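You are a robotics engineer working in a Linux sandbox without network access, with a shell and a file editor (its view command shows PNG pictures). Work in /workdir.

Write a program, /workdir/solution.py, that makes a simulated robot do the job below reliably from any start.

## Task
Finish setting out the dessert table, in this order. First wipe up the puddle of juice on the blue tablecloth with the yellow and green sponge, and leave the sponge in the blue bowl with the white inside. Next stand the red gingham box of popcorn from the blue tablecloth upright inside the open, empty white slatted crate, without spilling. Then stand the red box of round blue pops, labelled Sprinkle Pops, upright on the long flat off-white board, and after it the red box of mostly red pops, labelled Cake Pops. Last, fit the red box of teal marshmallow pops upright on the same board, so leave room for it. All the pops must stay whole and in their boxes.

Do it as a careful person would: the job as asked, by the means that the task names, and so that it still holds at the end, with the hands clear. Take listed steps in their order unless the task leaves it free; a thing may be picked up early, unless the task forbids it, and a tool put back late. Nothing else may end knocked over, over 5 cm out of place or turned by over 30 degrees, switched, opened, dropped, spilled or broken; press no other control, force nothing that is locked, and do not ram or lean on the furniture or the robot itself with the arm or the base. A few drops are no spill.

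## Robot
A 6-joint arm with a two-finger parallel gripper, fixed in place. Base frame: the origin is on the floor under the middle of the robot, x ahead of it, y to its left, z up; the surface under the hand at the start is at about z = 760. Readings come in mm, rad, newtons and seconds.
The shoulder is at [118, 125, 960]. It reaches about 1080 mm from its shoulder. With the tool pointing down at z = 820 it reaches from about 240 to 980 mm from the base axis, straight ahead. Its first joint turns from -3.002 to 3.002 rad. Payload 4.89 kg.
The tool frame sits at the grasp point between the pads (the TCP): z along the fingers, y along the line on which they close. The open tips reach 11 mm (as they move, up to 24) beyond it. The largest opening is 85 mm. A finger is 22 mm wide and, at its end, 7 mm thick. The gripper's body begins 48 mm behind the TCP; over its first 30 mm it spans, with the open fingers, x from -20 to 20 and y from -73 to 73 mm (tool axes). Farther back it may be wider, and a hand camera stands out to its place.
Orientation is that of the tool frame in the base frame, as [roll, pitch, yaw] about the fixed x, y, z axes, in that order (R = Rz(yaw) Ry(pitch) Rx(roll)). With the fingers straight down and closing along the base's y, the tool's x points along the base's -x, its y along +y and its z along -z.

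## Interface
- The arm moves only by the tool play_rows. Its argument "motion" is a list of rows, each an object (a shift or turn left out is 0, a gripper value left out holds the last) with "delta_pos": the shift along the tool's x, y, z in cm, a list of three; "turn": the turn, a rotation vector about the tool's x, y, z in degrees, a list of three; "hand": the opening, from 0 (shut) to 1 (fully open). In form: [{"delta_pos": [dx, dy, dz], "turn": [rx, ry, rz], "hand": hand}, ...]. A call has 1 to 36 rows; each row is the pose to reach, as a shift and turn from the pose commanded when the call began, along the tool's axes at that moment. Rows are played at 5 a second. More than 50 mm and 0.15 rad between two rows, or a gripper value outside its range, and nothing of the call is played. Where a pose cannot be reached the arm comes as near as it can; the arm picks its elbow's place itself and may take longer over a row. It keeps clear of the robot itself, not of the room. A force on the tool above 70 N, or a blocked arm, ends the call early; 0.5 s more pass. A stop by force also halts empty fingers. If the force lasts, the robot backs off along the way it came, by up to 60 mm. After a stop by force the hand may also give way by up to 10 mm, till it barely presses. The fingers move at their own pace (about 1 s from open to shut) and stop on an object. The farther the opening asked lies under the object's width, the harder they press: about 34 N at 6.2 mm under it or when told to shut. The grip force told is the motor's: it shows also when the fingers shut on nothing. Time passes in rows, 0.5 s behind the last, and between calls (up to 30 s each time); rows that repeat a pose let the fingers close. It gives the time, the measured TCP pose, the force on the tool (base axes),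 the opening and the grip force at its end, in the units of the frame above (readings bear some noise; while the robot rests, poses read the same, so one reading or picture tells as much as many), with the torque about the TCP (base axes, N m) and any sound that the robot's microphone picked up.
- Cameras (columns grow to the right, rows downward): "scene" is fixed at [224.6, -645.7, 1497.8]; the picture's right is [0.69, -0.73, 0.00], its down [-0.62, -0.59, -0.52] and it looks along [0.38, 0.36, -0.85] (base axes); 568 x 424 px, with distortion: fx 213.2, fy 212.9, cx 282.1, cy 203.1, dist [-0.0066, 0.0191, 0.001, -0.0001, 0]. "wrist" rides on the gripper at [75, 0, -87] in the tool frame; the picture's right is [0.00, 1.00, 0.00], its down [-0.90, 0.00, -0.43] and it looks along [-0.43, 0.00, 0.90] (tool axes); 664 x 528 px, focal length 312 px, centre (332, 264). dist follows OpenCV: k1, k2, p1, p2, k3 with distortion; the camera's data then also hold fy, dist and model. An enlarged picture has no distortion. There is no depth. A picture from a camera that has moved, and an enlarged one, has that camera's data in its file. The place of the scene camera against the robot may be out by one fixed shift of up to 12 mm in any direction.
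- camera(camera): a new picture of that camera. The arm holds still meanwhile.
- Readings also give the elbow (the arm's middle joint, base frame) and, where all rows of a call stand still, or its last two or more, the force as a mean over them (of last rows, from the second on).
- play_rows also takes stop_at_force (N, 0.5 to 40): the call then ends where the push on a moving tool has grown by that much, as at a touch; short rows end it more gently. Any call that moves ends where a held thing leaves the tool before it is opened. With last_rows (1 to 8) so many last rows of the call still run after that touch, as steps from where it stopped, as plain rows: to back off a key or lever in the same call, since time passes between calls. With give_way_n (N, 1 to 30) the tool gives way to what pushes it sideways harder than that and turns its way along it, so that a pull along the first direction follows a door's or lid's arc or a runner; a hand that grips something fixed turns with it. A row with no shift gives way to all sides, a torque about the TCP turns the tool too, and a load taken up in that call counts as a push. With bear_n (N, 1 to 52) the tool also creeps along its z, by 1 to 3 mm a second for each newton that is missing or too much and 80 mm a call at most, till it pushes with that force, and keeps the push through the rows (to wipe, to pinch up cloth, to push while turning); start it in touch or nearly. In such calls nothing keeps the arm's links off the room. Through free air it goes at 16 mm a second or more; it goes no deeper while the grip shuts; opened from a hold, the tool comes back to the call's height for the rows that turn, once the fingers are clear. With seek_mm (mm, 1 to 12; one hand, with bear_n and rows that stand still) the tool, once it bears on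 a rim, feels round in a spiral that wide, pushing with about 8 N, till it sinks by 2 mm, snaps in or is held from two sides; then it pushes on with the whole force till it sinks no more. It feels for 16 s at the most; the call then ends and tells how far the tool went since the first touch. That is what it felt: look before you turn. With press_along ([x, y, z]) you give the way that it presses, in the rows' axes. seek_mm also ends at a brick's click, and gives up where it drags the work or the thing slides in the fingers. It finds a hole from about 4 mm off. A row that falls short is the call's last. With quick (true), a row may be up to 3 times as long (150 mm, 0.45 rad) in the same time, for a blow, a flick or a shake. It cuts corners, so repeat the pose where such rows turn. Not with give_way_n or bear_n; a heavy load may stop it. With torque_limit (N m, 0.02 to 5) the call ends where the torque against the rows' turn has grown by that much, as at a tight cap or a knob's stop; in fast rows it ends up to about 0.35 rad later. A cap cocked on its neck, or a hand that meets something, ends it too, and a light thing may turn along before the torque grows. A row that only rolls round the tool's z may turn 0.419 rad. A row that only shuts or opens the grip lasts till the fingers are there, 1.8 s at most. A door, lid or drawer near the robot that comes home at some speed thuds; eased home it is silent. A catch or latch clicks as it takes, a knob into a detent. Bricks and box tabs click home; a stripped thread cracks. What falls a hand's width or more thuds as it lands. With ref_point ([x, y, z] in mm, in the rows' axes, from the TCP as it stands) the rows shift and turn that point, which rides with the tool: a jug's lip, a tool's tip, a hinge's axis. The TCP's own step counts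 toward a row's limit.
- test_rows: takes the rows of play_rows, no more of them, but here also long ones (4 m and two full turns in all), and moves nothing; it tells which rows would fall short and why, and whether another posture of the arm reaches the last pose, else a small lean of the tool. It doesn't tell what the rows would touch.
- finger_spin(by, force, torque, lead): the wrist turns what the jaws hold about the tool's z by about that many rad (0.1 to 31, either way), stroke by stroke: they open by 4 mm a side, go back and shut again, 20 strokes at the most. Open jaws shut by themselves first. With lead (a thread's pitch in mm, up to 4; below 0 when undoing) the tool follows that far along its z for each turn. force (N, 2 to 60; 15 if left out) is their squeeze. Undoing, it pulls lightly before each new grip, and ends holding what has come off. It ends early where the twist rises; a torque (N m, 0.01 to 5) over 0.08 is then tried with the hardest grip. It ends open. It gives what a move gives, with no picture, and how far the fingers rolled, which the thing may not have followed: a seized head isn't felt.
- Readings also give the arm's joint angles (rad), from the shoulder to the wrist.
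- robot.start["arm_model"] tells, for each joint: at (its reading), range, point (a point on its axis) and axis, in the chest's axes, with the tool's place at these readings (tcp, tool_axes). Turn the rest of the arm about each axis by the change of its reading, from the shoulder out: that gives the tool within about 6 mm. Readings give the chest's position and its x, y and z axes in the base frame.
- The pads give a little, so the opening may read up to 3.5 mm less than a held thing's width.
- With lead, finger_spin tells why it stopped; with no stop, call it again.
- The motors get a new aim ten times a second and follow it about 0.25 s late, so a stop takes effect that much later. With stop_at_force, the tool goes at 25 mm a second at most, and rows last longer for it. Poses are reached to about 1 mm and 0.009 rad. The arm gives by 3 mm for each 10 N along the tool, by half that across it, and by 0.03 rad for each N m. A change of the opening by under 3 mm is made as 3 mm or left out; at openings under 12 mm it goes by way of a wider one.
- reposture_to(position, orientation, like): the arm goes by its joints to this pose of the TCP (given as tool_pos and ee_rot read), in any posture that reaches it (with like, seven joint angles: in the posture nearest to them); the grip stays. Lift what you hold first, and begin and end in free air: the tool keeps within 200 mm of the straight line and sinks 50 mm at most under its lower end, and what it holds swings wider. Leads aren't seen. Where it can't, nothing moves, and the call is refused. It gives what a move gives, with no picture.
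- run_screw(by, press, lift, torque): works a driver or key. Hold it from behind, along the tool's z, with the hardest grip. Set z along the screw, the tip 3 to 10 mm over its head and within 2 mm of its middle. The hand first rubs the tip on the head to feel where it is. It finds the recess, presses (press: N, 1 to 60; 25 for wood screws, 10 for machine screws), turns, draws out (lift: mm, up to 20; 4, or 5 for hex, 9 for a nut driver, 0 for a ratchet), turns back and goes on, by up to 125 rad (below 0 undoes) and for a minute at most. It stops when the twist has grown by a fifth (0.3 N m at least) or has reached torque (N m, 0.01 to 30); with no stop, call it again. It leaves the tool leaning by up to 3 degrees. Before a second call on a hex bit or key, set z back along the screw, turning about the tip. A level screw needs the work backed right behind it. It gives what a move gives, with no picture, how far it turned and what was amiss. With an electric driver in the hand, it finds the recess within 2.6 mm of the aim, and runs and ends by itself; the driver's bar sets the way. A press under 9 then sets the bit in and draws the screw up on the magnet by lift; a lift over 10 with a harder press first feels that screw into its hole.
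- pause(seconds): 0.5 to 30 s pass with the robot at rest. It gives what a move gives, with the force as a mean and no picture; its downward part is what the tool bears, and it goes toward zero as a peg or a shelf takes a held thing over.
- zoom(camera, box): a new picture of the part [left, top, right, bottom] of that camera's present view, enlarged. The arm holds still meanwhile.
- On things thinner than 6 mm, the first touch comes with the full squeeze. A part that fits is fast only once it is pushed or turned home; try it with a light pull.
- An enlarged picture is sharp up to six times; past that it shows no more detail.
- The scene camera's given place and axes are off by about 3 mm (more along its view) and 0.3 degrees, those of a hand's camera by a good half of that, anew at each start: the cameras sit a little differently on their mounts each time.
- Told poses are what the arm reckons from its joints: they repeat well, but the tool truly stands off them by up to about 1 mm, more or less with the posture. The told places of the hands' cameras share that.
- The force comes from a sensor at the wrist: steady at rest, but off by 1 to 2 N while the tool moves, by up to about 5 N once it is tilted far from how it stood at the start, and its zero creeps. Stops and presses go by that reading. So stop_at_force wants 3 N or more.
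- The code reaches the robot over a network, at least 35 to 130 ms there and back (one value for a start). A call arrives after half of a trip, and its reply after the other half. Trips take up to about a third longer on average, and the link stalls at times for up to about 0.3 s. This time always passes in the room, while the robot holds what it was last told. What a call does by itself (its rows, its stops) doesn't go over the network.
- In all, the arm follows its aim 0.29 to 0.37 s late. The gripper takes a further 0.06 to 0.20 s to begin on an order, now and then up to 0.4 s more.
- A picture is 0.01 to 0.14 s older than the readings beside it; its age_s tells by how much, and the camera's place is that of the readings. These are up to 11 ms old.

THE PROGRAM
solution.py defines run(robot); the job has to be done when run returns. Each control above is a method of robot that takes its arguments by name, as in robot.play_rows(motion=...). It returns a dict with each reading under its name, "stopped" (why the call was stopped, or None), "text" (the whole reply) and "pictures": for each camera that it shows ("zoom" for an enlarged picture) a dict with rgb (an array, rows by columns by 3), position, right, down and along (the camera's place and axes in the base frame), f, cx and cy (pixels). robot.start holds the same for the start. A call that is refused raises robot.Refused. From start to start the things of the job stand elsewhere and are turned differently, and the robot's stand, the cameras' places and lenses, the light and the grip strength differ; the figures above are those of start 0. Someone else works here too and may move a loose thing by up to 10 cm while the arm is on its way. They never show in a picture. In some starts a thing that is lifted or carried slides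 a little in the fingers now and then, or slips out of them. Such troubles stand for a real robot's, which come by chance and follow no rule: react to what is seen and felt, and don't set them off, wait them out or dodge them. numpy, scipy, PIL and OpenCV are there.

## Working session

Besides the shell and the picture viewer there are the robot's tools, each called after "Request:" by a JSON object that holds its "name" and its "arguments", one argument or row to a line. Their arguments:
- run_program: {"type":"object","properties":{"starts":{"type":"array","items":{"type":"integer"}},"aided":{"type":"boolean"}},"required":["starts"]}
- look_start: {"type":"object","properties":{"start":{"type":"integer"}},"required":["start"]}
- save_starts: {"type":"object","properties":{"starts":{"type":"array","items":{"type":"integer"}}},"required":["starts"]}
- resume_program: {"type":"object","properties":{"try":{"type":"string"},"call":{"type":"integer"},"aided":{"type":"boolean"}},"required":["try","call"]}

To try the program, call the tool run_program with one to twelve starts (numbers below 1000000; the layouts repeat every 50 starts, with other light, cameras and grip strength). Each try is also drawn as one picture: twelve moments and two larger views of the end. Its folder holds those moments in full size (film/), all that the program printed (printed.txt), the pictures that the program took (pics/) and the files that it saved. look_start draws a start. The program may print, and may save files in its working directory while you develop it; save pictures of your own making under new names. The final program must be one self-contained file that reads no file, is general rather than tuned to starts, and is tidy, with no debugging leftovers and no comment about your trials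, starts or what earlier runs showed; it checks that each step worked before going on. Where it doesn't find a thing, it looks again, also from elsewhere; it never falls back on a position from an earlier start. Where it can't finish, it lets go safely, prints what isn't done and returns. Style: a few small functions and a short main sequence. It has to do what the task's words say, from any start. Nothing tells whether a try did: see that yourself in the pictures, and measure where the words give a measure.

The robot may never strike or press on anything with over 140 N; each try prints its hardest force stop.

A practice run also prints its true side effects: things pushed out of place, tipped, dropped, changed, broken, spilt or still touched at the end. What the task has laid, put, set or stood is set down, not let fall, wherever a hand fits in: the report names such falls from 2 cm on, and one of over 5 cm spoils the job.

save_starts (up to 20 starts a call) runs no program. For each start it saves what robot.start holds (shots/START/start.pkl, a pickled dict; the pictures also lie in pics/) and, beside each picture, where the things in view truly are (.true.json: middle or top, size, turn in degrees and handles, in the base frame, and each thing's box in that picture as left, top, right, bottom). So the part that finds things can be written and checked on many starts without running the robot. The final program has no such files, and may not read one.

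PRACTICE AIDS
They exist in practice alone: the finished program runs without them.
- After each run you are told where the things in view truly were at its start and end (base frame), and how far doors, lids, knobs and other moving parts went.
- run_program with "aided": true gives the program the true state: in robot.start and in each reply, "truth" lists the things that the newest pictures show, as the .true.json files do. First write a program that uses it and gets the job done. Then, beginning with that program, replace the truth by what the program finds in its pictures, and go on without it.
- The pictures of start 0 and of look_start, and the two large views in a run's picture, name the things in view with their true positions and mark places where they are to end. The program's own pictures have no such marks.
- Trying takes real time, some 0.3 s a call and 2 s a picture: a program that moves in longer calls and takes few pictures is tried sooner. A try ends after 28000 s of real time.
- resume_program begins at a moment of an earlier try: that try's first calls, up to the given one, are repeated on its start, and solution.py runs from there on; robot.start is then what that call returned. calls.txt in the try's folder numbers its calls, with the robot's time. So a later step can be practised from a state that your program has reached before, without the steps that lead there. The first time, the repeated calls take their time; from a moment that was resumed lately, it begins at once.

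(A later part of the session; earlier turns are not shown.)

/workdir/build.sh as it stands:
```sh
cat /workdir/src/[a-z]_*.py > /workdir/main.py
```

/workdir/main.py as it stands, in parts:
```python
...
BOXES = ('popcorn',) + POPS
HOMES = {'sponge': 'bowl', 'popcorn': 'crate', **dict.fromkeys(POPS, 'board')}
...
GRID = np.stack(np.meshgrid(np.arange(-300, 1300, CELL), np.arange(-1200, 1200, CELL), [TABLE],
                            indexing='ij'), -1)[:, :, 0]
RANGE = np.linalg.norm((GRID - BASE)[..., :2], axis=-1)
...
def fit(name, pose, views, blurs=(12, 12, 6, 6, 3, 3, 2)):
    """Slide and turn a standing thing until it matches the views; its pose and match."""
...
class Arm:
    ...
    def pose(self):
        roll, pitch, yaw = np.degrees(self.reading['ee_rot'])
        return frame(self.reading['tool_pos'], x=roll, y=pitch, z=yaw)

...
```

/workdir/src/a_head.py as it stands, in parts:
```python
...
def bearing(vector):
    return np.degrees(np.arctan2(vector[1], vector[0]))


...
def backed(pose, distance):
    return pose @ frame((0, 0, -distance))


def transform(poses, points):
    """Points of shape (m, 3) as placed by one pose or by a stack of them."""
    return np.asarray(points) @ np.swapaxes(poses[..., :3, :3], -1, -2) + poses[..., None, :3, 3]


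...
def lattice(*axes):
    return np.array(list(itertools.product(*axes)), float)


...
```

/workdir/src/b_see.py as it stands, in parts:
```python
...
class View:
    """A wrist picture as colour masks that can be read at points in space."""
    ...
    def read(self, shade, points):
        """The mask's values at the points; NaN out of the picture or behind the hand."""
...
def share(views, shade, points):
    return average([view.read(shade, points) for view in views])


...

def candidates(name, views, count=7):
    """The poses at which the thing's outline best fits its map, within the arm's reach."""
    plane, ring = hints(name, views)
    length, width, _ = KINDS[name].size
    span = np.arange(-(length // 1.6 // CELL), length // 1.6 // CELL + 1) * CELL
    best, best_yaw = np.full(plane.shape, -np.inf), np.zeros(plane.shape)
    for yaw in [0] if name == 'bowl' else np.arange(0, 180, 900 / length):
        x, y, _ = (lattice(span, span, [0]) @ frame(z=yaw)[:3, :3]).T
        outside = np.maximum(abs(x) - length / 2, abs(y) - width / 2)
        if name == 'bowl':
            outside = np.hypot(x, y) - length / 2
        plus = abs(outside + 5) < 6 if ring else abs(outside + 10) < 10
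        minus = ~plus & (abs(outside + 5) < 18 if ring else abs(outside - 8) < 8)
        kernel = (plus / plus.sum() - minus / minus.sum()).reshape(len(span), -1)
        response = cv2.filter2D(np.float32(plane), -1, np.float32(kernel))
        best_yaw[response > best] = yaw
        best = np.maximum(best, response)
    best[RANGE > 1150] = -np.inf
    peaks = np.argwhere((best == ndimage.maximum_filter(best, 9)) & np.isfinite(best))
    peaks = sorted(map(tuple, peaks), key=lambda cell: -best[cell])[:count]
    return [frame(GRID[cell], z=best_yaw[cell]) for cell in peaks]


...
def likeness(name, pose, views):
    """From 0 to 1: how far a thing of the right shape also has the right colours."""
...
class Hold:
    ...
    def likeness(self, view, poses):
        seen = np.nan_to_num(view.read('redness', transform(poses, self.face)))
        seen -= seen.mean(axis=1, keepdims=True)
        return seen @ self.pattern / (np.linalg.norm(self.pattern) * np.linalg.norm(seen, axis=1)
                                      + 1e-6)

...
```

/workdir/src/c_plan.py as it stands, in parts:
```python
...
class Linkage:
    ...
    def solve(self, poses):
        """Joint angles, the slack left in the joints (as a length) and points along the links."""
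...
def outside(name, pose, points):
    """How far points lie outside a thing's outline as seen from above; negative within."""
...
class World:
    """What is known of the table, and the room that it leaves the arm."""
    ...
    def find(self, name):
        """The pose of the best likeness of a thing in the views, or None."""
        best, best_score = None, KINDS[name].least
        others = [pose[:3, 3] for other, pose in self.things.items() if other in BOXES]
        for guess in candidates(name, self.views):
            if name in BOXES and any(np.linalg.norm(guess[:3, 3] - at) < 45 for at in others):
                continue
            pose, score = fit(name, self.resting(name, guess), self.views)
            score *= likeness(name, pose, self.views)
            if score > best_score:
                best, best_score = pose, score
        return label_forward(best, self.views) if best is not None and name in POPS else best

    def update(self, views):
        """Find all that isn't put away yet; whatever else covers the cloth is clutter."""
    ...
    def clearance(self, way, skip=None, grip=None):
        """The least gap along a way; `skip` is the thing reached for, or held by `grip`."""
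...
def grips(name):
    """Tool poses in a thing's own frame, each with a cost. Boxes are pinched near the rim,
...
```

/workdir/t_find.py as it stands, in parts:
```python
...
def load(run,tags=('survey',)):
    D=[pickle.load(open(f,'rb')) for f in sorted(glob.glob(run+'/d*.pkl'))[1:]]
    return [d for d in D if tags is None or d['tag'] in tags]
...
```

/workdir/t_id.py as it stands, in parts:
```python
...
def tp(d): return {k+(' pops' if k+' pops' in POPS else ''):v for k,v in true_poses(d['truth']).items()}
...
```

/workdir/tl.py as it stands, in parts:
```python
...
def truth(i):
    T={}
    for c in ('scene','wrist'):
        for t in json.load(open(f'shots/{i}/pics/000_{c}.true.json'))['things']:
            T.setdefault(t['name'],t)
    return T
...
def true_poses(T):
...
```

```bash
cd /workdir; cat src/d_act.py; cat t_find.py t_id.py t_show.py
```

```text
# ---------------------------------------------------------------- moving

class Arm:
    """The robot, driven by poses in the base frame."""

    def __init__(self, robot):
        self.robot, self.reading, self.hold = robot, robot.start, None

    @property
    def pose(self):
        roll, pitch, yaw = np.degrees(self.reading['ee_rot'])
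        return frame(self.reading['tool_pos'], x=roll, y=pitch, z=yaw)

    def look(self):
        return View(self.robot.camera(camera='wrist')['pictures']['wrist'])

    def play(self, poses, opening=None, **options):
        """One call of rows; whether it was stopped early."""
        rows = [{'delta_pos': list(transform(np.linalg.inv(self.pose), pose[None, :3, 3])[0] / 10),
                 'turn': list(turn_between(self.pose, pose))} for pose in poses]
        if opening is not None:
            rows = [{**row, 'hand': opening / OPEN} for row in rows]
        self.reading = self.robot.play_rows(motion=rows, **options)
        if self.hold and self.reading['gripper_force'] < 2.5:
            name, self.hold = self.hold.name, None
            raise Trouble(f'the {name} slipped out of the fingers')
        return bool(self.reading['stopped'])

    def glide(self, way, speed, **options):
        """Go through the poses with a soft start and end; whether it was stopped early."""
        way = [self.pose, *way]
        marks = np.cumsum([0] + [gap(a, b) + 1e-3 for a, b in zip(way, way[1:])])
        calls = int(np.ceil(marks[-1] / speed / 6))
        count = int(np.ceil(marks[-1] / speed / calls * 5)) + 2
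        pace = np.minimum(np.minimum(np.arange(count), np.arange(count)[::-1]) + 1, 3)
        for call in range(calls):
            along = (call + np.cumsum(pace) / pace.sum()) / calls * marks[-1]
            places = np.interp(along, marks, np.arange(len(way))).clip(max=len(way) - 1 - 1e-9)
            if self.play([blend(way[int(k)], way[int(k) + 1], k % 1) for k in places], **options):
                return True
        return False

    def move(self, *way, speed=220, **options):
        stopped = self.glide(way, speed, **options)
        if stopped or gap(self.pose, way[-1]) > 20:
            raise Trouble(f"the arm did not get through ({self.reading['stopped'] or 'fell short'})")

    def feel(self, pose, speed):
        """Go towards a pose until something is touched; whether it was."""
        return self.glide([pose], speed, stop_at_force=4.5)

    def squeeze(self, opening, force):
        """Close step by step until the grip is firm enough, and no firmer."""
        for step in range(5):
            self.play([self.pose], opening - 3.05 * step)
            if self.reading['gripper_force'] >= force:
                break
        return self.reading['gripper_force'] > force / 2

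    def release(self):
        self.hold = None
        self.play([self.pose], OPEN)


def travel(arm, world, pose):
    """Take the hand, and what it holds, to a pose."""
    load = (arm.hold.name, arm.hold.grip) if arm.hold else ()
    way = world.route(arm.pose, pose, *load)[1]
    if way is None:
        raise Trouble('there is no free way for the arm')
    arm.move(*way[1:], speed=130 if load else 220)


def withdraw(arm, world, name):
    """Draw the open fingers straight back from a thing."""
    for reach in (110, 90, 70, 50, 30):
        if world.clearance([backed(arm.pose, 10), backed(arm.pose, reach)], name) > 0:
            return arm.move(backed(arm.pose, reach), speed=80)


def look_over(arm, world, attempt):
    """Pictures of the table from a near and a far arc; each attempt uses other places."""
    travel(arm, world, tool(polar(400, 0, 1220), 0, -25))
    views = [arm.look()]
    table = tablecloth(views)[1]
    ahead = bearing(GRID[table & (RANGE < RANGE[table].min() + 60)].mean(axis=0) - BASE)
    ahead += (0, 9, -5)[attempt % 3]
    closer = (0, 50, 20)[attempt % 3]
    poses = [tool(polar(450 - closer, ahead + turn, 1220), ahead + turn, -5)
             for turn in (-35, -5, 25, 55)]
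    poses += [tool(polar(790 - closer, ahead + turn, 1200), ahead + turn + 190, -28)
              for turn in (32, 12, -8, -28)]
    for pose in poses:
        if world.clearance([pose]) > 0:
            travel(arm, world, pose)
            views.append(arm.look())
    return views


def survey(arm, world, attempt):
    for again in range(3):
        world.update(look_over(arm, world, attempt + again))
        if not world.missing():
            break


def check_table(arm, world):
    """A new picture, in which all must still stand where it was."""
    view = arm.look()
    moved = [name for name in world.moved([view]) if not (arm.hold and name == arm.hold.name)]
    if moved:
        raise Trouble(f'the {moved[0]} is no longer where it was')
    return view


def sight(arm, world, name, close_views):
    """Look at a thing from where the hand is, and bring its pose up to date."""
    close_views.append(check_table(arm, world))
    known = world.things[name]
    close, score = fit(name, known, close_views)
    if score < 0.25 or gap(close, known) > 70 or np.linalg.norm((close - known)[:3, 3]) > 20:
        raise Trouble(f'the {name} is no longer where it was')
    joint = fit(name, known, close_views + world.views, (6, 3, 3, 2))[0]
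    apart = abs((close - joint)[:3, 3] @ joint[:3, :3])
    world.things[name] = joint if apart[0] < 9 and apart[1] < 6 else close


# ---------------------------------------------------------------- the job

def pick(arm, world, name, grip):
    """Close in on a thing, looking again on the way, and grip it."""
    take = world.things[name] @ grip
    stops = [d for d in (230, 120) if d == 120 or world.clearance([backed(take, d), take], name) > 15]
    travel(arm, world, backed(take, stops[0]))
    close_views = []
    for stop in stops[1:] + [55]:
        sight(arm, world, name, close_views)
        arm.move(backed(world.things[name] @ grip, stop), speed=120)
    sight(arm, world, name, close_views)
    arm.move(world.things[name] @ grip, speed=25, stop_at_force=7)
    firm = arm.squeeze(43, 7) if name == 'sponge' else arm.squeeze(KINDS[name].size[1] - 1, 18)
    if not firm:
        raise Trouble(f'the fingers missed the {name}')
    origin = world.things.pop(name)
    arm.hold = Hold(name, np.linalg.inv(origin) @ arm.pose, origin, arm.look())


def wipe(arm, world):
    """Rub the held sponge over the puddle until no juice shows."""
    grip = arm.hold.grip
    around = ndimage.binary_dilation(world.puddle, iterations=10)
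    for _ in range(4):
        way = plan_wipe(world, grip)
        travel(arm, world, lifted(way[0], 20))
        check_table(arm, world)
        if not arm.feel(lifted(way[0], -12), 12):
            raise Trouble('the sponge did not meet the table')
        for stroke in np.reshape(way, (-1, 3, 4, 4)):
            rise = arm.pose[2, 3] - stroke[0][2, 3]
            arm.glide([lifted(pose, rise) for pose in stroke], 70, bear_n=6,
                      press_along=list(-arm.pose[2, :3]))
        middle = frame(GRID[around].mean(axis=0), z=bearing(way[0][:3, 1]) - 90)
        travel(arm, world, middle @ tool((60, 0, 260), 0))
        world.puddle = juice([check_table(arm, world)], around)
        if world.puddle.sum() * CELL ** 2 < 100:
            world.done.add('juice')
            return
    raise Trouble('some juice is left')


def landing(spot, hold):
    """Tool poses from the touch of a box's lowest edge until it stands flat on the spot.
    A box that has pivoted in the pads is rolled back upright on that edge."""
    attitude = spot[:3, :3] @ hold.planned[:3, :3]
    turn = hold.planned[:3, :3] @ hold.grip[:3, :3].T
    tilt = np.degrees(np.arctan2(turn[0, 2], turn[2, 2]))
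    edge = np.array([np.sign(tilt) * KINDS[hold.name].size[0] / 2, 0, 0])
    way = []
    for angle in np.linspace(tilt, 0, 6):
        pose = spot @ frame(edge, y=angle) @ frame(-edge) @ hold.grip
        pose[:3, :3] = attitude
        way.append(pose)
    return way


def set_down(arm, world, spot):
    """Carry the held thing over a spot, lower it until it is borne, and let go."""
    hold = arm.hold
    route = world.route(arm.pose, spot @ hold.planned, hold.name, hold.planned)[1]
    if route is None:
        raise Trouble(f'there is no free way for the {hold.name}')
    arm.move(route[1], speed=80)
    hold.follow(arm.look(), arm.pose)
    sag = max(0, landing(spot, hold)[0][2, 3] - route[-1][2, 3])
    arm.move(*[lifted(pose, sag) for pose in route[1:-1]], speed=130)
    hold.follow(check_table(arm, world), arm.pose)
    for _ in range(4):
        way = landing(spot, hold)
        arm.move(lifted(way[0], max(20, arm.pose[2, 3] - way[0][2, 3])), speed=60)
        touched = arm.feel(lifted(way[0], 10), 25) or arm.feel(lifted(way[0], -14), 10)
        early = arm.pose[2, 3] - way[0][2, 3]
        if hold.follow(arm.look(), arm.pose) < 22 and touched and early < 30:
            break
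    else:
        raise Trouble(f'the {hold.name} would not go down on its spot')
    if gap(way[0], way[-1]) > 6:
        arm.glide([lifted(pose, early - 1) for pose in way[1:]], 15, stop_at_force=15)
    arm.release()
    world.things[hold.name] = spot
    withdraw(arm, world, hold.name)


def confirm(world, name, view):
    """See that a thing stands upright and well within its home."""
    pose, home = world.things[name], HOMES[name]
    if name == 'popcorn':
        there = gingham_rim(pose, [view]) > 0.15
    else:
        pose, score = fit(name, pose, [view])
        there = score > 0.3
    if not there or outside(home, world.things[home], pose[:3, 3]) > -45:
        raise Trouble(f'the {name} is not seen standing on its spot')
    world.things[name] = pose
    world.done.add(name)


def put_away(arm, world, name):
    needed = {name, HOMES[name]} | ({'juice'} if name == 'sponge' else set())
    if needed & set(world.missing()):
        raise Trouble(f"not found: {', '.join(needed & set(world.missing()))}")
    grip, spot = plan(world, name)
    pick(arm, world, name, grip)
    if name == 'sponge' and 'juice' not in world.done:
        wipe(arm, world)
    set_down(arm, world, spot)
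    confirm(world, name, check_table(arm, world))


def let_go(arm, world, name):
    """Put back what is held and draw the hand clear."""
    try:
        if arm.hold:
            set_down(arm, world, arm.hold.origin)
        else:
            arm.release()
            withdraw(arm, world, name)
    except (Trouble, arm.robot.Refused) as trouble:
        print(f'While letting go: {trouble}.')


def run(robot):
    arm, world = Arm(robot), World(robot.start)
    for attempt in range(8):
        name = None
        try:
            survey(arm, world, attempt)
            for name in HOMES:
                if name not in world.done:
                    put_away(arm, world, name)
            print('The dessert table is set out.')
            return
        except (Trouble, robot.Refused) as trouble:
            print(f'Looking again: {trouble}.')
            let_go(arm, world, name)
    print('Not done:', ', '.join(name for name in ('juice', *HOMES) if name not in world.done))
import sys,glob,pickle,time
from main import *
from tl import true_poses
def load(run,tags=('survey',)):
    D=[pickle.load(open(f,'rb')) for f in sorted(glob.glob(run+'/d*.pkl'))[1:]]
    return [d for d in D if tags is None or d['tag'] in tags]
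def err(name,p,t):
    e=np.linalg.inv(t)@p; a=(bearing(e[:3,0])+90)%180-90
    return np.round([e[0,3],e[1,3],0 if name=='bowl' else a],1).tolist()
if __name__=='__main__':
  for run in sorted(glob.glob(sys.argv[1])):
    D=load(run); V=[View(d['pic']) for d in D]; T=true_poses(D[-1]['truth']); T={k+(' pops' if k+' pops' in POPS else ''):v for k,v in T.items()}
    print(run[5:],end='')
    for n in sys.argv[2].split(','):
        t0=time.time(); C=candidates(n,V,8); t1=time.time(); F=[fit(n,c,V) for c in C]
        near=lambda p:min(T,key=lambda k:np.linalg.norm(T[k][:2,3]-p[:2,3]))
        s=''
        for i in sorted(range(len(F)),key=lambda i:-F[i][1])[:5 if n in POPS else 3]:
            p,q=F[i]; k=near(p); d=np.linalg.norm(T[k][:2,3]-p[:2,3])
            s+=f" | #{i} {q:.2f} "+(f"{k[:4]}{err(k,p,T[k])}" if d<15 else f"{k[:4]}+{d:.0f}")
        print(f' {n[:5]} {t1-t0:.1f}/{time.time()-t1:.1f}s'+s)
from t_find import *
def tp(d): return {k+(' pops' if k+' pops' in POPS else ''):v for k,v in true_poses(d['truth']).items()}
if __name__=='__main__':
  for run in sorted(glob.glob('runs/01[03]_start*'))[4:]:
    D=load(run); V=[View(d['pic']) for d in D]; T=tp(D[-1]); s=run[5:]
    for n in POPS+('popcorn',):
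        k=KINDS[n]; p=T[n]; s+=' | '+n[:4]
        top=transform(p,lattice(np.linspace(-45,45,7),(-20,20),[155])); foot=transform(p,lattice(np.linspace(-40,40,7),(-20,0,20),[5]))
        s+=' r%.2f t%.2f p%.2f foot %.2f'%(share(V,'red',top),share(V,'teal',top),share(V,'pale',top),share(V,'pink',foot))
        if n in POPS:
            for f in (p,p@frame(z=180)):
                L=transform(f,lattice((-15,0,15),[34],(42,57,72))); W=[v for v in V if (v.position-L[4])@f[:3,1]>.15*np.linalg.norm(v.position-L[4])]
                s+=' L%.2f'%average([v.read('pale',L) for v in W])
    print(s)
import sys,pickle,cv2,numpy as np
def mont(ims,out='v/a.png',cols=3,scale=1.0,labels=None):
    ims=[cv2.resize(i,None,fx=scale,fy=scale,interpolation=cv2.INTER_AREA if scale<1 else cv2.INTER_CUBIC) for i in ims]
    h=max(i.shape[0] for i in ims); w=max(i.shape[1] for i in ims)
    M=np.zeros(((len(ims)+cols-1)//cols*h,cols*w,3),np.uint8)
    for k,i in enumerate(ims):
        r,c=divmod(k,cols); M[r*h:r*h+i.shape[0],c*w:c*w+i.shape[1]]=i[:,:,::-1]
        if labels: cv2.putText(M,str(labels[k]),(c*w+3,r*h+14),0,0.45,(0,255,255),1)
    cv2.imwrite(out,M)
if __name__=='__main__':
    D=[pickle.load(open(p,'rb')) for p in sys.argv[3:]]
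    mont([d['pic']['rgb'] for d in D],'v/a.png',int(sys.argv[1]),float(sys.argv[2]),[p[5:8]+p[14:]+' '+d.get('tag','') for p,d in zip(sys.argv[3:],D)])
```

```bash
cd /workdir; sh build.sh; cat > t_dbg.py <<'E'
from t_id import *
np.set_printoptions(precision=1,suppress=True,linewidth=200)
run=sys.argv[1]
D=load(run); T=tp(D[-1]); V=[View(d['pic']) for d in D]
for n in sys.argv[2].split(','):
    print(n)
    for g in candidates(n,V,12):
        p,q=fit(n,g,V); k=min(T,key=lambda k:np.linalg.norm(T[k][:2,3]-p[:2,3]))
        top = transform(p, lattice(np.linspace(-45, 45, 7), (-20, 20), [155]))
        print('  ',g[:2,3],k,np.linalg.norm(T[k][:2,3]-p[:2,3]).round(),'m %.2f l %.2f'%(q,likeness(n,p,V)),'r %.2f t %.2f'%(share(V,'red',top),share(V,'teal',top)))
E
python t_dbg.py runs/013_start103 'sprinkle pops'
```

```text
sprinkle pops
   [ 732. -204.] cake pops 2.0 m 0.44 l 0.00 r 0.32 t 0.00
   [ 440. -356.] marshmallow pops 4.0 m 0.37 l 0.00 r 0.00 t 0.67
   [ 396. -320.] marshmallow pops 54.0 m 0.06 l 0.00 r 0.13 t 0.21
   [ 696. -160.] cake pops 48.0 m 0.07 l 0.00 r 0.32 t 0.00
   [ 464. -360.] marshmallow pops 29.0 m 0.21 l 0.00 r 0.04 t 0.40
   [ 732. -232.] cake pops 27.0 m 0.21 l 0.35 r 0.16 t 0.00
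   [ 608. -320.] sprinkle pops 42.0 m 0.07 l 0.77 r 0.06 t 0.00
   [ 648. -368.] sprinkle pops 2.0 m 0.49 l 0.93 r 0.02 t 0.00
   [ 644. -388.] sprinkle pops 28.0 m 0.20 l 0.19 r 0.20 t 0.00
   [ 740. -116.] cake pops 102.0 m 0.06 l 0.54 r 0.12 t 0.00
   [ 664. -268.] cake pops 78.0 m 0.11 l 0.70 r 0.08 t 0.00
   [ 696. -240.] cake pops 47.0 m 0.15 l 0.36 r 0.16 t 0.00
```

```bash
cd /workdir; python - <<'E'
import re
p='src/b_see.py'; s=open(p).read()
s=s.replace('''def candidates(name, views, count=7):
    """The poses at which the thing's outline best fits its map, within the arm's reach."""''','''def candidates(name, views, free, count):
    """The poses in the free cells at which the thing's outline best fits its map."""''')
s=s.replace("best[RANGE > 1150] = -np.inf","best[~free] = -np.inf")
open(p,'w').write(s)
p='src/c_plan.py'; s=open(p).read()
old=s[s.index("        others = [pose[:3, 3] for other"):s.index("            pose, score = fit(name, self.resting")]
new='''        free = RANGE < 1150
        for other in set(BOXES) & set(self.things):
            free &= outside(other, self.things[other], GRID) > 22
        for guess in candidates(name, self.views, free, 14 if name in BOXES else 7):
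'''
s=s.replace(old,new)
open(p,'w').write(s)
E
sh build.sh; time python t_world.py 'runs/013*'
```

```text
013_start103 19s [] 7936 2.5 [1, 1, 1] []
 | spon lean 0 x0 at 0/-120 c 57 22 22 rise 158 1.3s wipe 60 | popc lean 25 x-5 at -90/-90 c 51 14 46 rise 156 1.6s | spri lean 45 x-32 at -118/-90 c 32 27 25 rise 74 0.3s | cake lean 50 x-34 at 118/-90 c 26 26 49 rise 74 0.2s | mars lean 70 x-34 at -0/-90 c 23 17 18 rise 224 0.3s
013_start105 19s [] 7968 4.7 [1, 1, 1] []
 | spon lean 0 x0 at 0/-120 c 57 22 22 rise 223 1.5s wipe 43 | popc lean 25 x-5 at 0/-90 c 30 11 53 rise 156 1.5s | spri lean 45 x-32 at -118/-90 c 31 26 24 rise 74 0.2s | cake lean 50 x-34 at 118/-90 c 23 23 48 rise 74 0.3s | mars lean 70 x-34 at 0/-90 c 23 17 18 rise 224 0.3s
013_start106 19s [] 8096 748.0 [1, 1, 1] []
 | spon lean -20 x0 at 0/-30 c 33 15 15 rise 158 1.3s wipe 52 FAIL popcorn | spri lean 45 x-32 at -118/-90 c 33 18 18 rise 74 0.3s | cake lean 55 x-34 at 118/-90 c 25 25 44 rise 114 0.4s | mars lean 75 x34 at -0/90 c 20 12 12 rise 224 0.4s
013_start128 19s [] 8896 2.1 [1, 1, 1] []
 FAIL sponge | popc lean 25 x-5 at -90/-90 c 30 14 46 rise 156 1.5s | spri lean 45 x-32 at -118/-90 c 35 23 20 rise 74 0.3s | cake lean 50 x-34 at 118/-90 c 33 33 48 rise 114 0.3s | mars lean 70 x-34 at -0/-90 c 28 17 18 rise 224 0.3s
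013_start14 19s [] 8016 3.6 [1, 1, 1] []
 | spon lean 0 x0 at 0/-120 c 38 22 22 rise 158 1.0s wipe 64 | popc lean 25 x-5 at -90/-90 c 23 9 46 rise 156 1.4s | spri lean 45 x-32 at -118/-90 c 30 23 19 rise 74 0.2s | cake lean 50 x-34 at 118/-90 c 32 32 49 rise 114 0.3s | mars lean 70 x-34 at -0/-90 c 24 17 18 rise 224 0.3s
013_start159 19s [] 8032 3.4 [1, 1, 1] []
 FAIL sponge | popc lean 25 x-5 at -90/-90 c 46 14 46 rise 156 1.4s | spri lean 45 x-32 at -118/-90 c 35 23 19 rise 74 0.2s | cake lean 50 x-34 at 118/-90 c 33 33 48 rise 114 0.3s | mars lean 70 x-34 at 0/-90 c 29 17 18 rise 224 0.3s
013_start49 18s [] 8096 4.3 [1, 1, 1] []
 | spon lean 0 x0 at 0/-120 c 45 22 22 rise 223 1.7s wipe 61 | popc lean 25 x5 at -90/90 c 37 14 46 rise 156 1.2s | spri lean 45 x-32 at -118/-90 c 35 25 21 rise 74 0.2s | cake lean 50 x-34 at 118/-90 c 35 35 48 rise 114 0.3s | mars lean 70 x-34 at -0/-90 c 29 17 18 rise 224 0.3s
013_start68 18s [] 7952 2.8 [1, 1, 1] []
 | spon lean -20 x0 at 0/-150 c 24 15 15 rise 188 1.4s wipe 60 | popc lean 25 x-5 at 0/-90 c 79 10 53 rise 156 1.4s | spri lean 45 x-32 at -118/-90 c 34 33 27 rise 74 0.2s | cake lean 50 x-34 at 118/-90 c 18 18 50 rise 74 0.2s | mars lean 70 x-34 at 0/-90 c 29 17 18 rise 224 0.3s
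real	2m57.912s
user	2m50.390s
sys	0m6.384s
```

View /workdir/v/a.png

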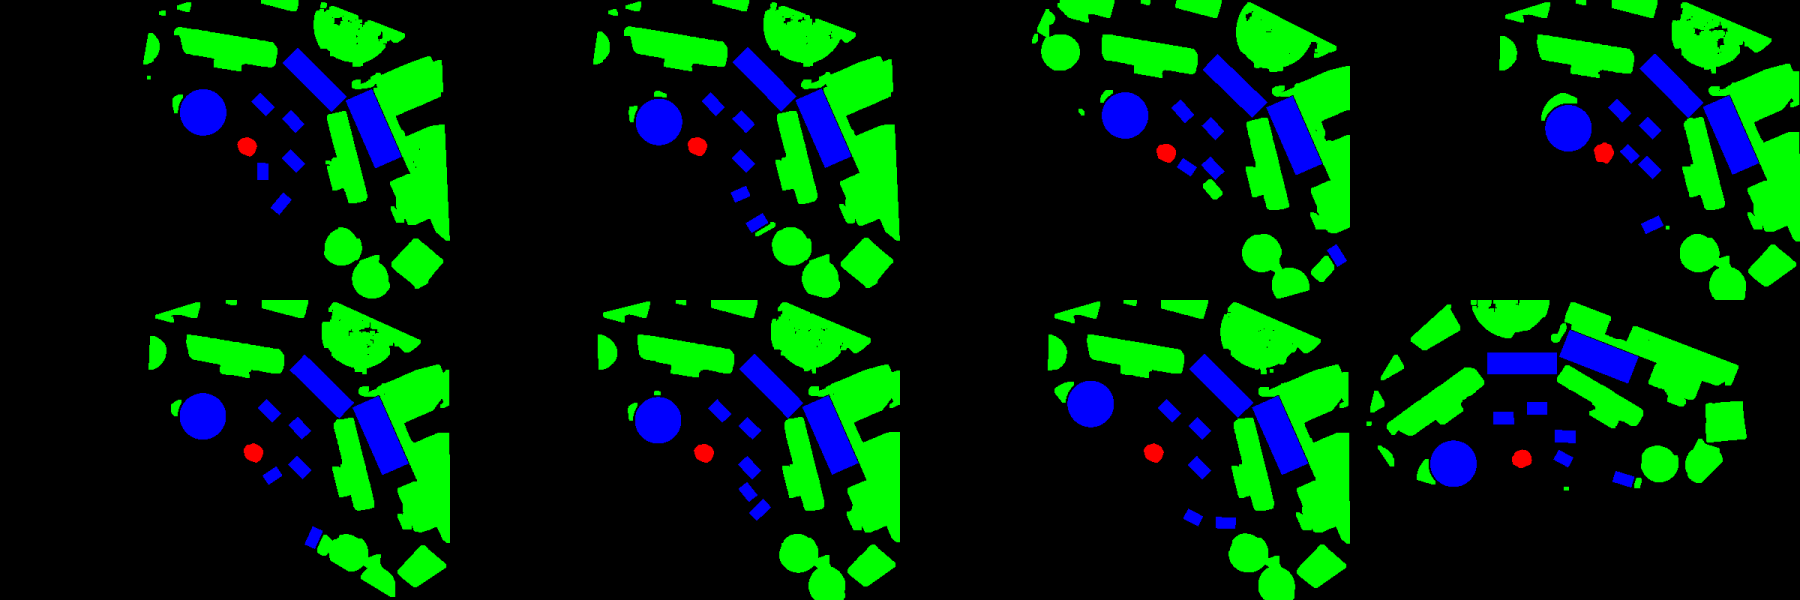

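```bash
cd /workdir; python t_dbg.py runs/013_start106 popcorn 2>&1 | head -0; sed -i "s/candidates(n,V,12)/candidates(n,V,RANGE<1150,20)/" t_dbg.py; python t_dbg.py runs/013_start106 popcorn
```

```text
popcorn
   [ 288. -468.] popcorn 3.0 m 0.18 l 1.00 r 0.00 t 0.00
   [ 624. -472.] sprinkle pops 9.0 m 0.19 l 0.58 r 0.06 t 0.00
   [ 948. -300.] cake pops 233.0 m 0.06 l 0.31 r 0.07 t 0.00
   [ 396. -468.] marshmallow pops 8.0 m 0.13 l 0.00 r 0.00 t 0.76
   [ 620. -716.] crate 195.0 m 0.04 l 0.07 r 0.03 t 0.00
   [ 712. -312.] cake pops 11.0 m 0.16 l 0.90 r 0.15 t 0.00
   [1000.    4.] bowl 329.0 m 0.06 l 0.00 r 0.00 t 0.00
   [728. -28.] bowl 49.0 m 0.02 l 0.00 r 0.00 t 0.00
   [ -12. -672.] popcorn 345.0 m 0.08 l 0.00 r 0.00 t 0.00
   [656.  36.] bowl 69.0 m 0.04 l 0.00 r 0.00 t 0.00
   [ -156. -1048.] popcorn 731.0 m 0.14 l 0.00 r 0.00 t 0.00
   [ -44. -776.] popcorn 455.0 m 0.05 l 0.00 r 0.00 t 0.00
   [ 424. -920.] crate 159.0 m 0.09 l 0.05 r 0.00 t 0.00
   [-232. -932.] popcorn 678.0 m 0.08 l 0.00 r 0.00 t 0.00
   [  -48. -1132.] crate 682.0 m 0.23 l 1.00 r 0.00 t 0.00
   [  284. -1048.] crate 324.0 m 0.06 l 0.07 r 0.03 t 0.00
   [ 972. -188.] cake pops 280.0 m 0.03 l 0.17 r 0.01 t 0.00
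   [672.  56.] bowl 79.0 m 0.05 l 0.00 r 0.00 t 0.00
   [  -80. -1132.] crate 674.0 m 0.30 l 1.00 r 0.00 t 0.00
   [ 412. -952.] crate 177.0 m 0.08 l 0.17 r 0.00 t 0.00
```

```bash
cd /workdir; cat > t_rng.py <<'E'
from t_id import *
from tl import truth
R={}
for i in range(50):
    T={k+(' pops' if k+' pops' in POPS else ''):v for k,v in true_poses(truth(i)).items()}
    for k,p in T.items(): R.setdefault(k,[]).append((np.linalg.norm((p[:3,3]-BASE)[:2]),bearing(p[:3,3]-BASE)+(45 if i!=18 else 0)))
for k,v in R.items(): print(k,len(v),np.min(v,0).round(),np.max(v,0).round())
E
python t_rng.py; ls runs/013_start106; python t_show.py 3 0.8 runs/013_start106/d00[1-9].pkl
```

```text
sponge 50 [310. -37.] [562.  29.]
popcorn 50 [336. -49.] [578. -11.]
sprinkle pops 50 [680.   5.] [745.  17.]
cake pops 50 [671.  19.] [757.  32.]
marshmallow pops 50 [512. -10.] [585.   6.]
board 50 [926.   8.] [994.  17.]
crate 50 [946. -16.] [1040.   -7.]
bowl 41 [523.  42.] [741.  61.]
calls.txt
d000.pkl
d001.pkl
d002.pkl
d003.pkl
d004.pkl
d005.pkl
d006.pkl
d007.pkl
d008.pkl
d009.pkl
film
film.png
log.txt
pics
printed.txt
solution.py
```

View /workdir/v/a.png

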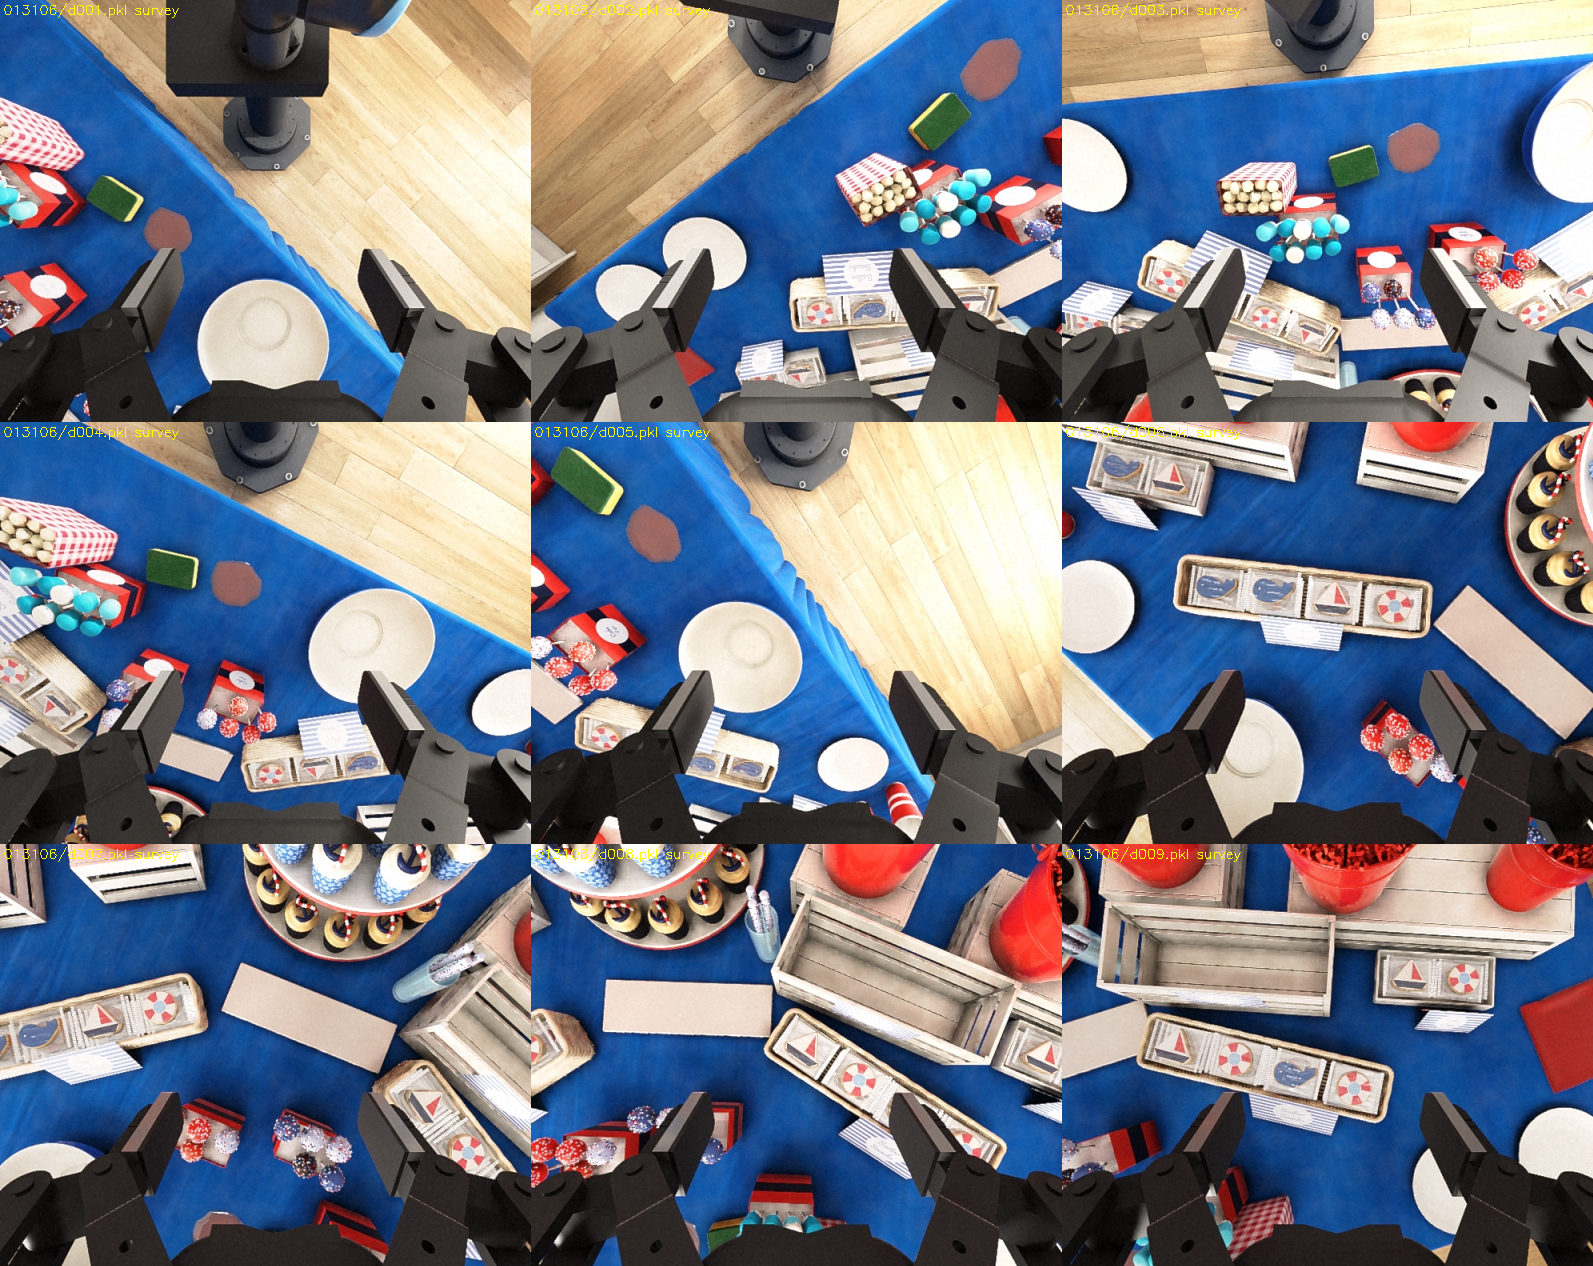

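```bash
cd /workdir; python - <<'E'
p='src/c_plan.py'; s=open(p).read()
s=s.replace('''        free = RANGE < 1150
''','''        free = RANGE < (900 if name in HOMES else 1150)
        if HOMES.get(name) in self.things:
            free |= outside(HOMES[name], self.things[HOMES[name]], GRID) < 0
''')
open(p,'w').write(s)
E
sh build.sh; cat > t_cache.py <<'E'
from t_id import *
for run in sorted(glob.glob(sys.argv[1])):
    D=load(run); w=World(pickle.load(open('shots/0/start.pkl','rb'))); w.update([View(d['pic']) for d in D])
    pickle.dump((w.things,w.puddle,w.to_clutter),open('v/w%s.pkl'%run.split('start')[1],'wb'))
E
(python t_cache.py 'runs/013_start1[02]*' & python t_cache.py 'runs/013_start1[45]*'; python t_cache.py 'runs/013_start[46]*'; wait); cat > t_sp.py <<'E'
from t_id import *
np.set_printoptions(precision=1,suppress=True,linewidth=200)
for s in sys.argv[2:]:
    w=World(pickle.load(open('shots/0/start.pkl','rb'))); w.things,w.puddle,w.to_clutter=pickle.load(open('v/w%s.pkl'%s,'rb'))
    n=sys.argv[1]
    print(s,{k:(v[:2,3].round(),round(bearing(v[:3,0]))) for k,v in w.things.items()})
    for c,g in grips(n):
        take=w.things[n]@g; print(round(c,2),round(bearing(g[:3,1])),take[:3,2],round(w.clearance([take],n)),round(w.clearance([backed(take,120),take],n)),w.linkage.solve(take[None])[1])
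E
python t_sp.py sponge 128 159; cat t_plan.py | head -50
```

```text
128 {'bowl': (array([614.,  33.]), 0), 'crate': (array([ 578., -833.]), 24), 'board': (array([ 841., -518.]), 45), 'sponge': (array([ 478., -294.]), 43), 'marshmallow pops': (array([ 404., -402.]), 45), 'cake pops': (array([ 708., -241.]), 45), 'sprinkle pops': (array([ 616., -403.]), 45), 'popcorn': (array([  99., -414.]), 115)}
0.0 90 [ 0.  0. -1.] -19 -26 [125.4]
0.0 -90 [-0. -0. -1.] -11 -14 [125.4]
0.1 90 [-0.2 -0.2 -0.9] -16 -16 [137.6]
0.1 -90 [ 0.2  0.2 -0.9] -39 -42 [119.4]
0.1 90 [ 0.2  0.2 -0.9] -39 -42 [119.4]
0.1 -90 [-0.2 -0.2 -0.9] 22 22 [137.6]
159 {'bowl': (array([656.,  88.]), 0), 'crate': (array([ 578., -830.]), 24), 'board': (array([ 839., -516.]), 45), 'sponge': (array([ 274., -391.]), 38), 'marshmallow pops': (array([ 403., -400.]), 44), 'cake pops': (array([ 707., -241.]), 45), 'sprinkle pops': (array([ 614., -402.]), 46), 'popcorn': (array([ 178., -455.]), 135)}
0.0 90 [ 0.  0. -1.] -15 -15 [88.8]
0.0 -90 [-0. -0. -1.] 14 -7 [88.8]
0.1 90 [-0.3 -0.2 -0.9] -8 -19 [83.2]
0.1 -90 [ 0.3  0.2 -0.9] -8 -8 [102.5]
0.1 90 [ 0.3  0.2 -0.9] -15 -15 [102.5]
0.1 -90 [-0.3 -0.2 -0.9] -8 -19 [83.2]
from plan import *
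from tl import *
from t_ortho import *
import sys,time
from scipy import ndimage as ndi
def static():
    cs=[load(p) for p in sorted(glob.glob('runs/007_start159/pics/*wrist.png'))[1:]]
    U,V=np.meshgrid(np.arange(250,1400,3.),np.arange(-900,900,3.),indexing='ij')
    P=np.stack([(U+V)/2**.5,(V-U)/2**.5,U*0+760],-1);k=0
    for c in cs:
        u=project(c,P).astype(np.float32)
        k=k+((cv2.remap((~handmask(c)&cloth(c['rgb'])).astype(np.uint8),u,None,cv2.INTER_NEAREST)>0)&((P-c['position'])@c['along']>0))
    m=(k==0)&(U>310)&~((U<620)&(V>-400)&(V<720))&~((U<800)&(V>-90)&(V<410))&~((abs(U-959)<66)&(abs(V-228)<190))
    a=np.radians(67); cu=(U-996)*np.cos(a)+(V+180)*np.sin(a); cv=-(U-996)*np.sin(a)+(V+180)*np.cos(a)
    m&=~((abs(cu)<205)&(abs(cv)<85))
    return ndi.distance_transform_edt(~m)*3
ST=static()
NAMES={'sponge':'sponge','gingham popcorn box':'popcorn','sprinkle pop box':'sprinkle','cake pop box':'cake','marshmallow pop box':'marshmallow','long white board':'board','spare bowl':'bowl'}
def true_things(i):
    T=truth(i%50); out={}
    for n,m in NAMES.items():
        if n not in T: continue
        t=T[n]; c=t.get('centre',t.get('top'))
        if m=='sponge':
            C=np.array(t['corners'])[:,:2]; d=max(C[1]-C[0],C[2]-C[1],key=np.linalg.norm); yaw=np.degrees(np.arctan2(d[1],d[0]))
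        else: yaw=t['yaw']+180
        out[m]=upright((c[0],c[1],760),yaw)
    out['crate']=out['board']@upright((-180-227.7,-(996.3-958.8),0),-22.5)
    return out
def world_of(i):
    w=World(Kin(pickle.load(open(f'shots/{i}/start.pkl','rb')))); w.things=true_things(i)
    X,Y=np.meshgrid(*[ORIGIN[k]+CELL*np.arange(SHAPE[k]) for k in(0,1)],indexing='ij')
    B=w.things['board']; L=(np.stack([X,Y,X*0],-1)-B[:3,3])@B[:3,:3]
    w.clutter=ndi.map_coordinates(ST,[(958.8-L[...,1]-250)/3,(L[...,0]+227.7+900)/3],order=1,cval=500)
    return w
if __name__=='__main__':
  for n in ('popcorn',)+POPS: print(n,[g[2] for g in grips(n)])
  for i in map(int,sys.argv[1:]):
    w=world_of(i); del w.things['sponge']; t0=time.time(); out=f'{i}'
    slots=[-118,0,118]
    for n in ('popcorn',)+POPS:
        if n=='popcorn': spots=list(itertools.product((-90,0,90),(90,-90))); goals=[w.things['crate']@upright((x,0,6),a) for x,a in spots]
        else: spots=list(itertools.product(slots,(90,-90))); goals=[w.things['board']@upright((x,0,9),a) for x,a in spots]
        b=plan(w,n,goals)
        if not b: out+=f' | {n} NONE'; continue
        cost,G,way,k,tag,c1,c2,c3=b; g=way[0];p=way[-1]
        out+=f" | {n[:4]} {tag[:2]} slot{spots[k][0]} up{way[1][2,3]-g[2,3]:.0f} {w.clearance([back(g,d) for d in(0,60,120)],[n],why=1)} {w.clearance([p],[n],(n,G),1)} {w.clearance(between(way),[n],(n,G),1)}"
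        w.things[n]=goals[k]
        if n!='popcorn': slots.remove(spots[k][0])
    print(out,f'{time.time()-t0:.1f}s')
```

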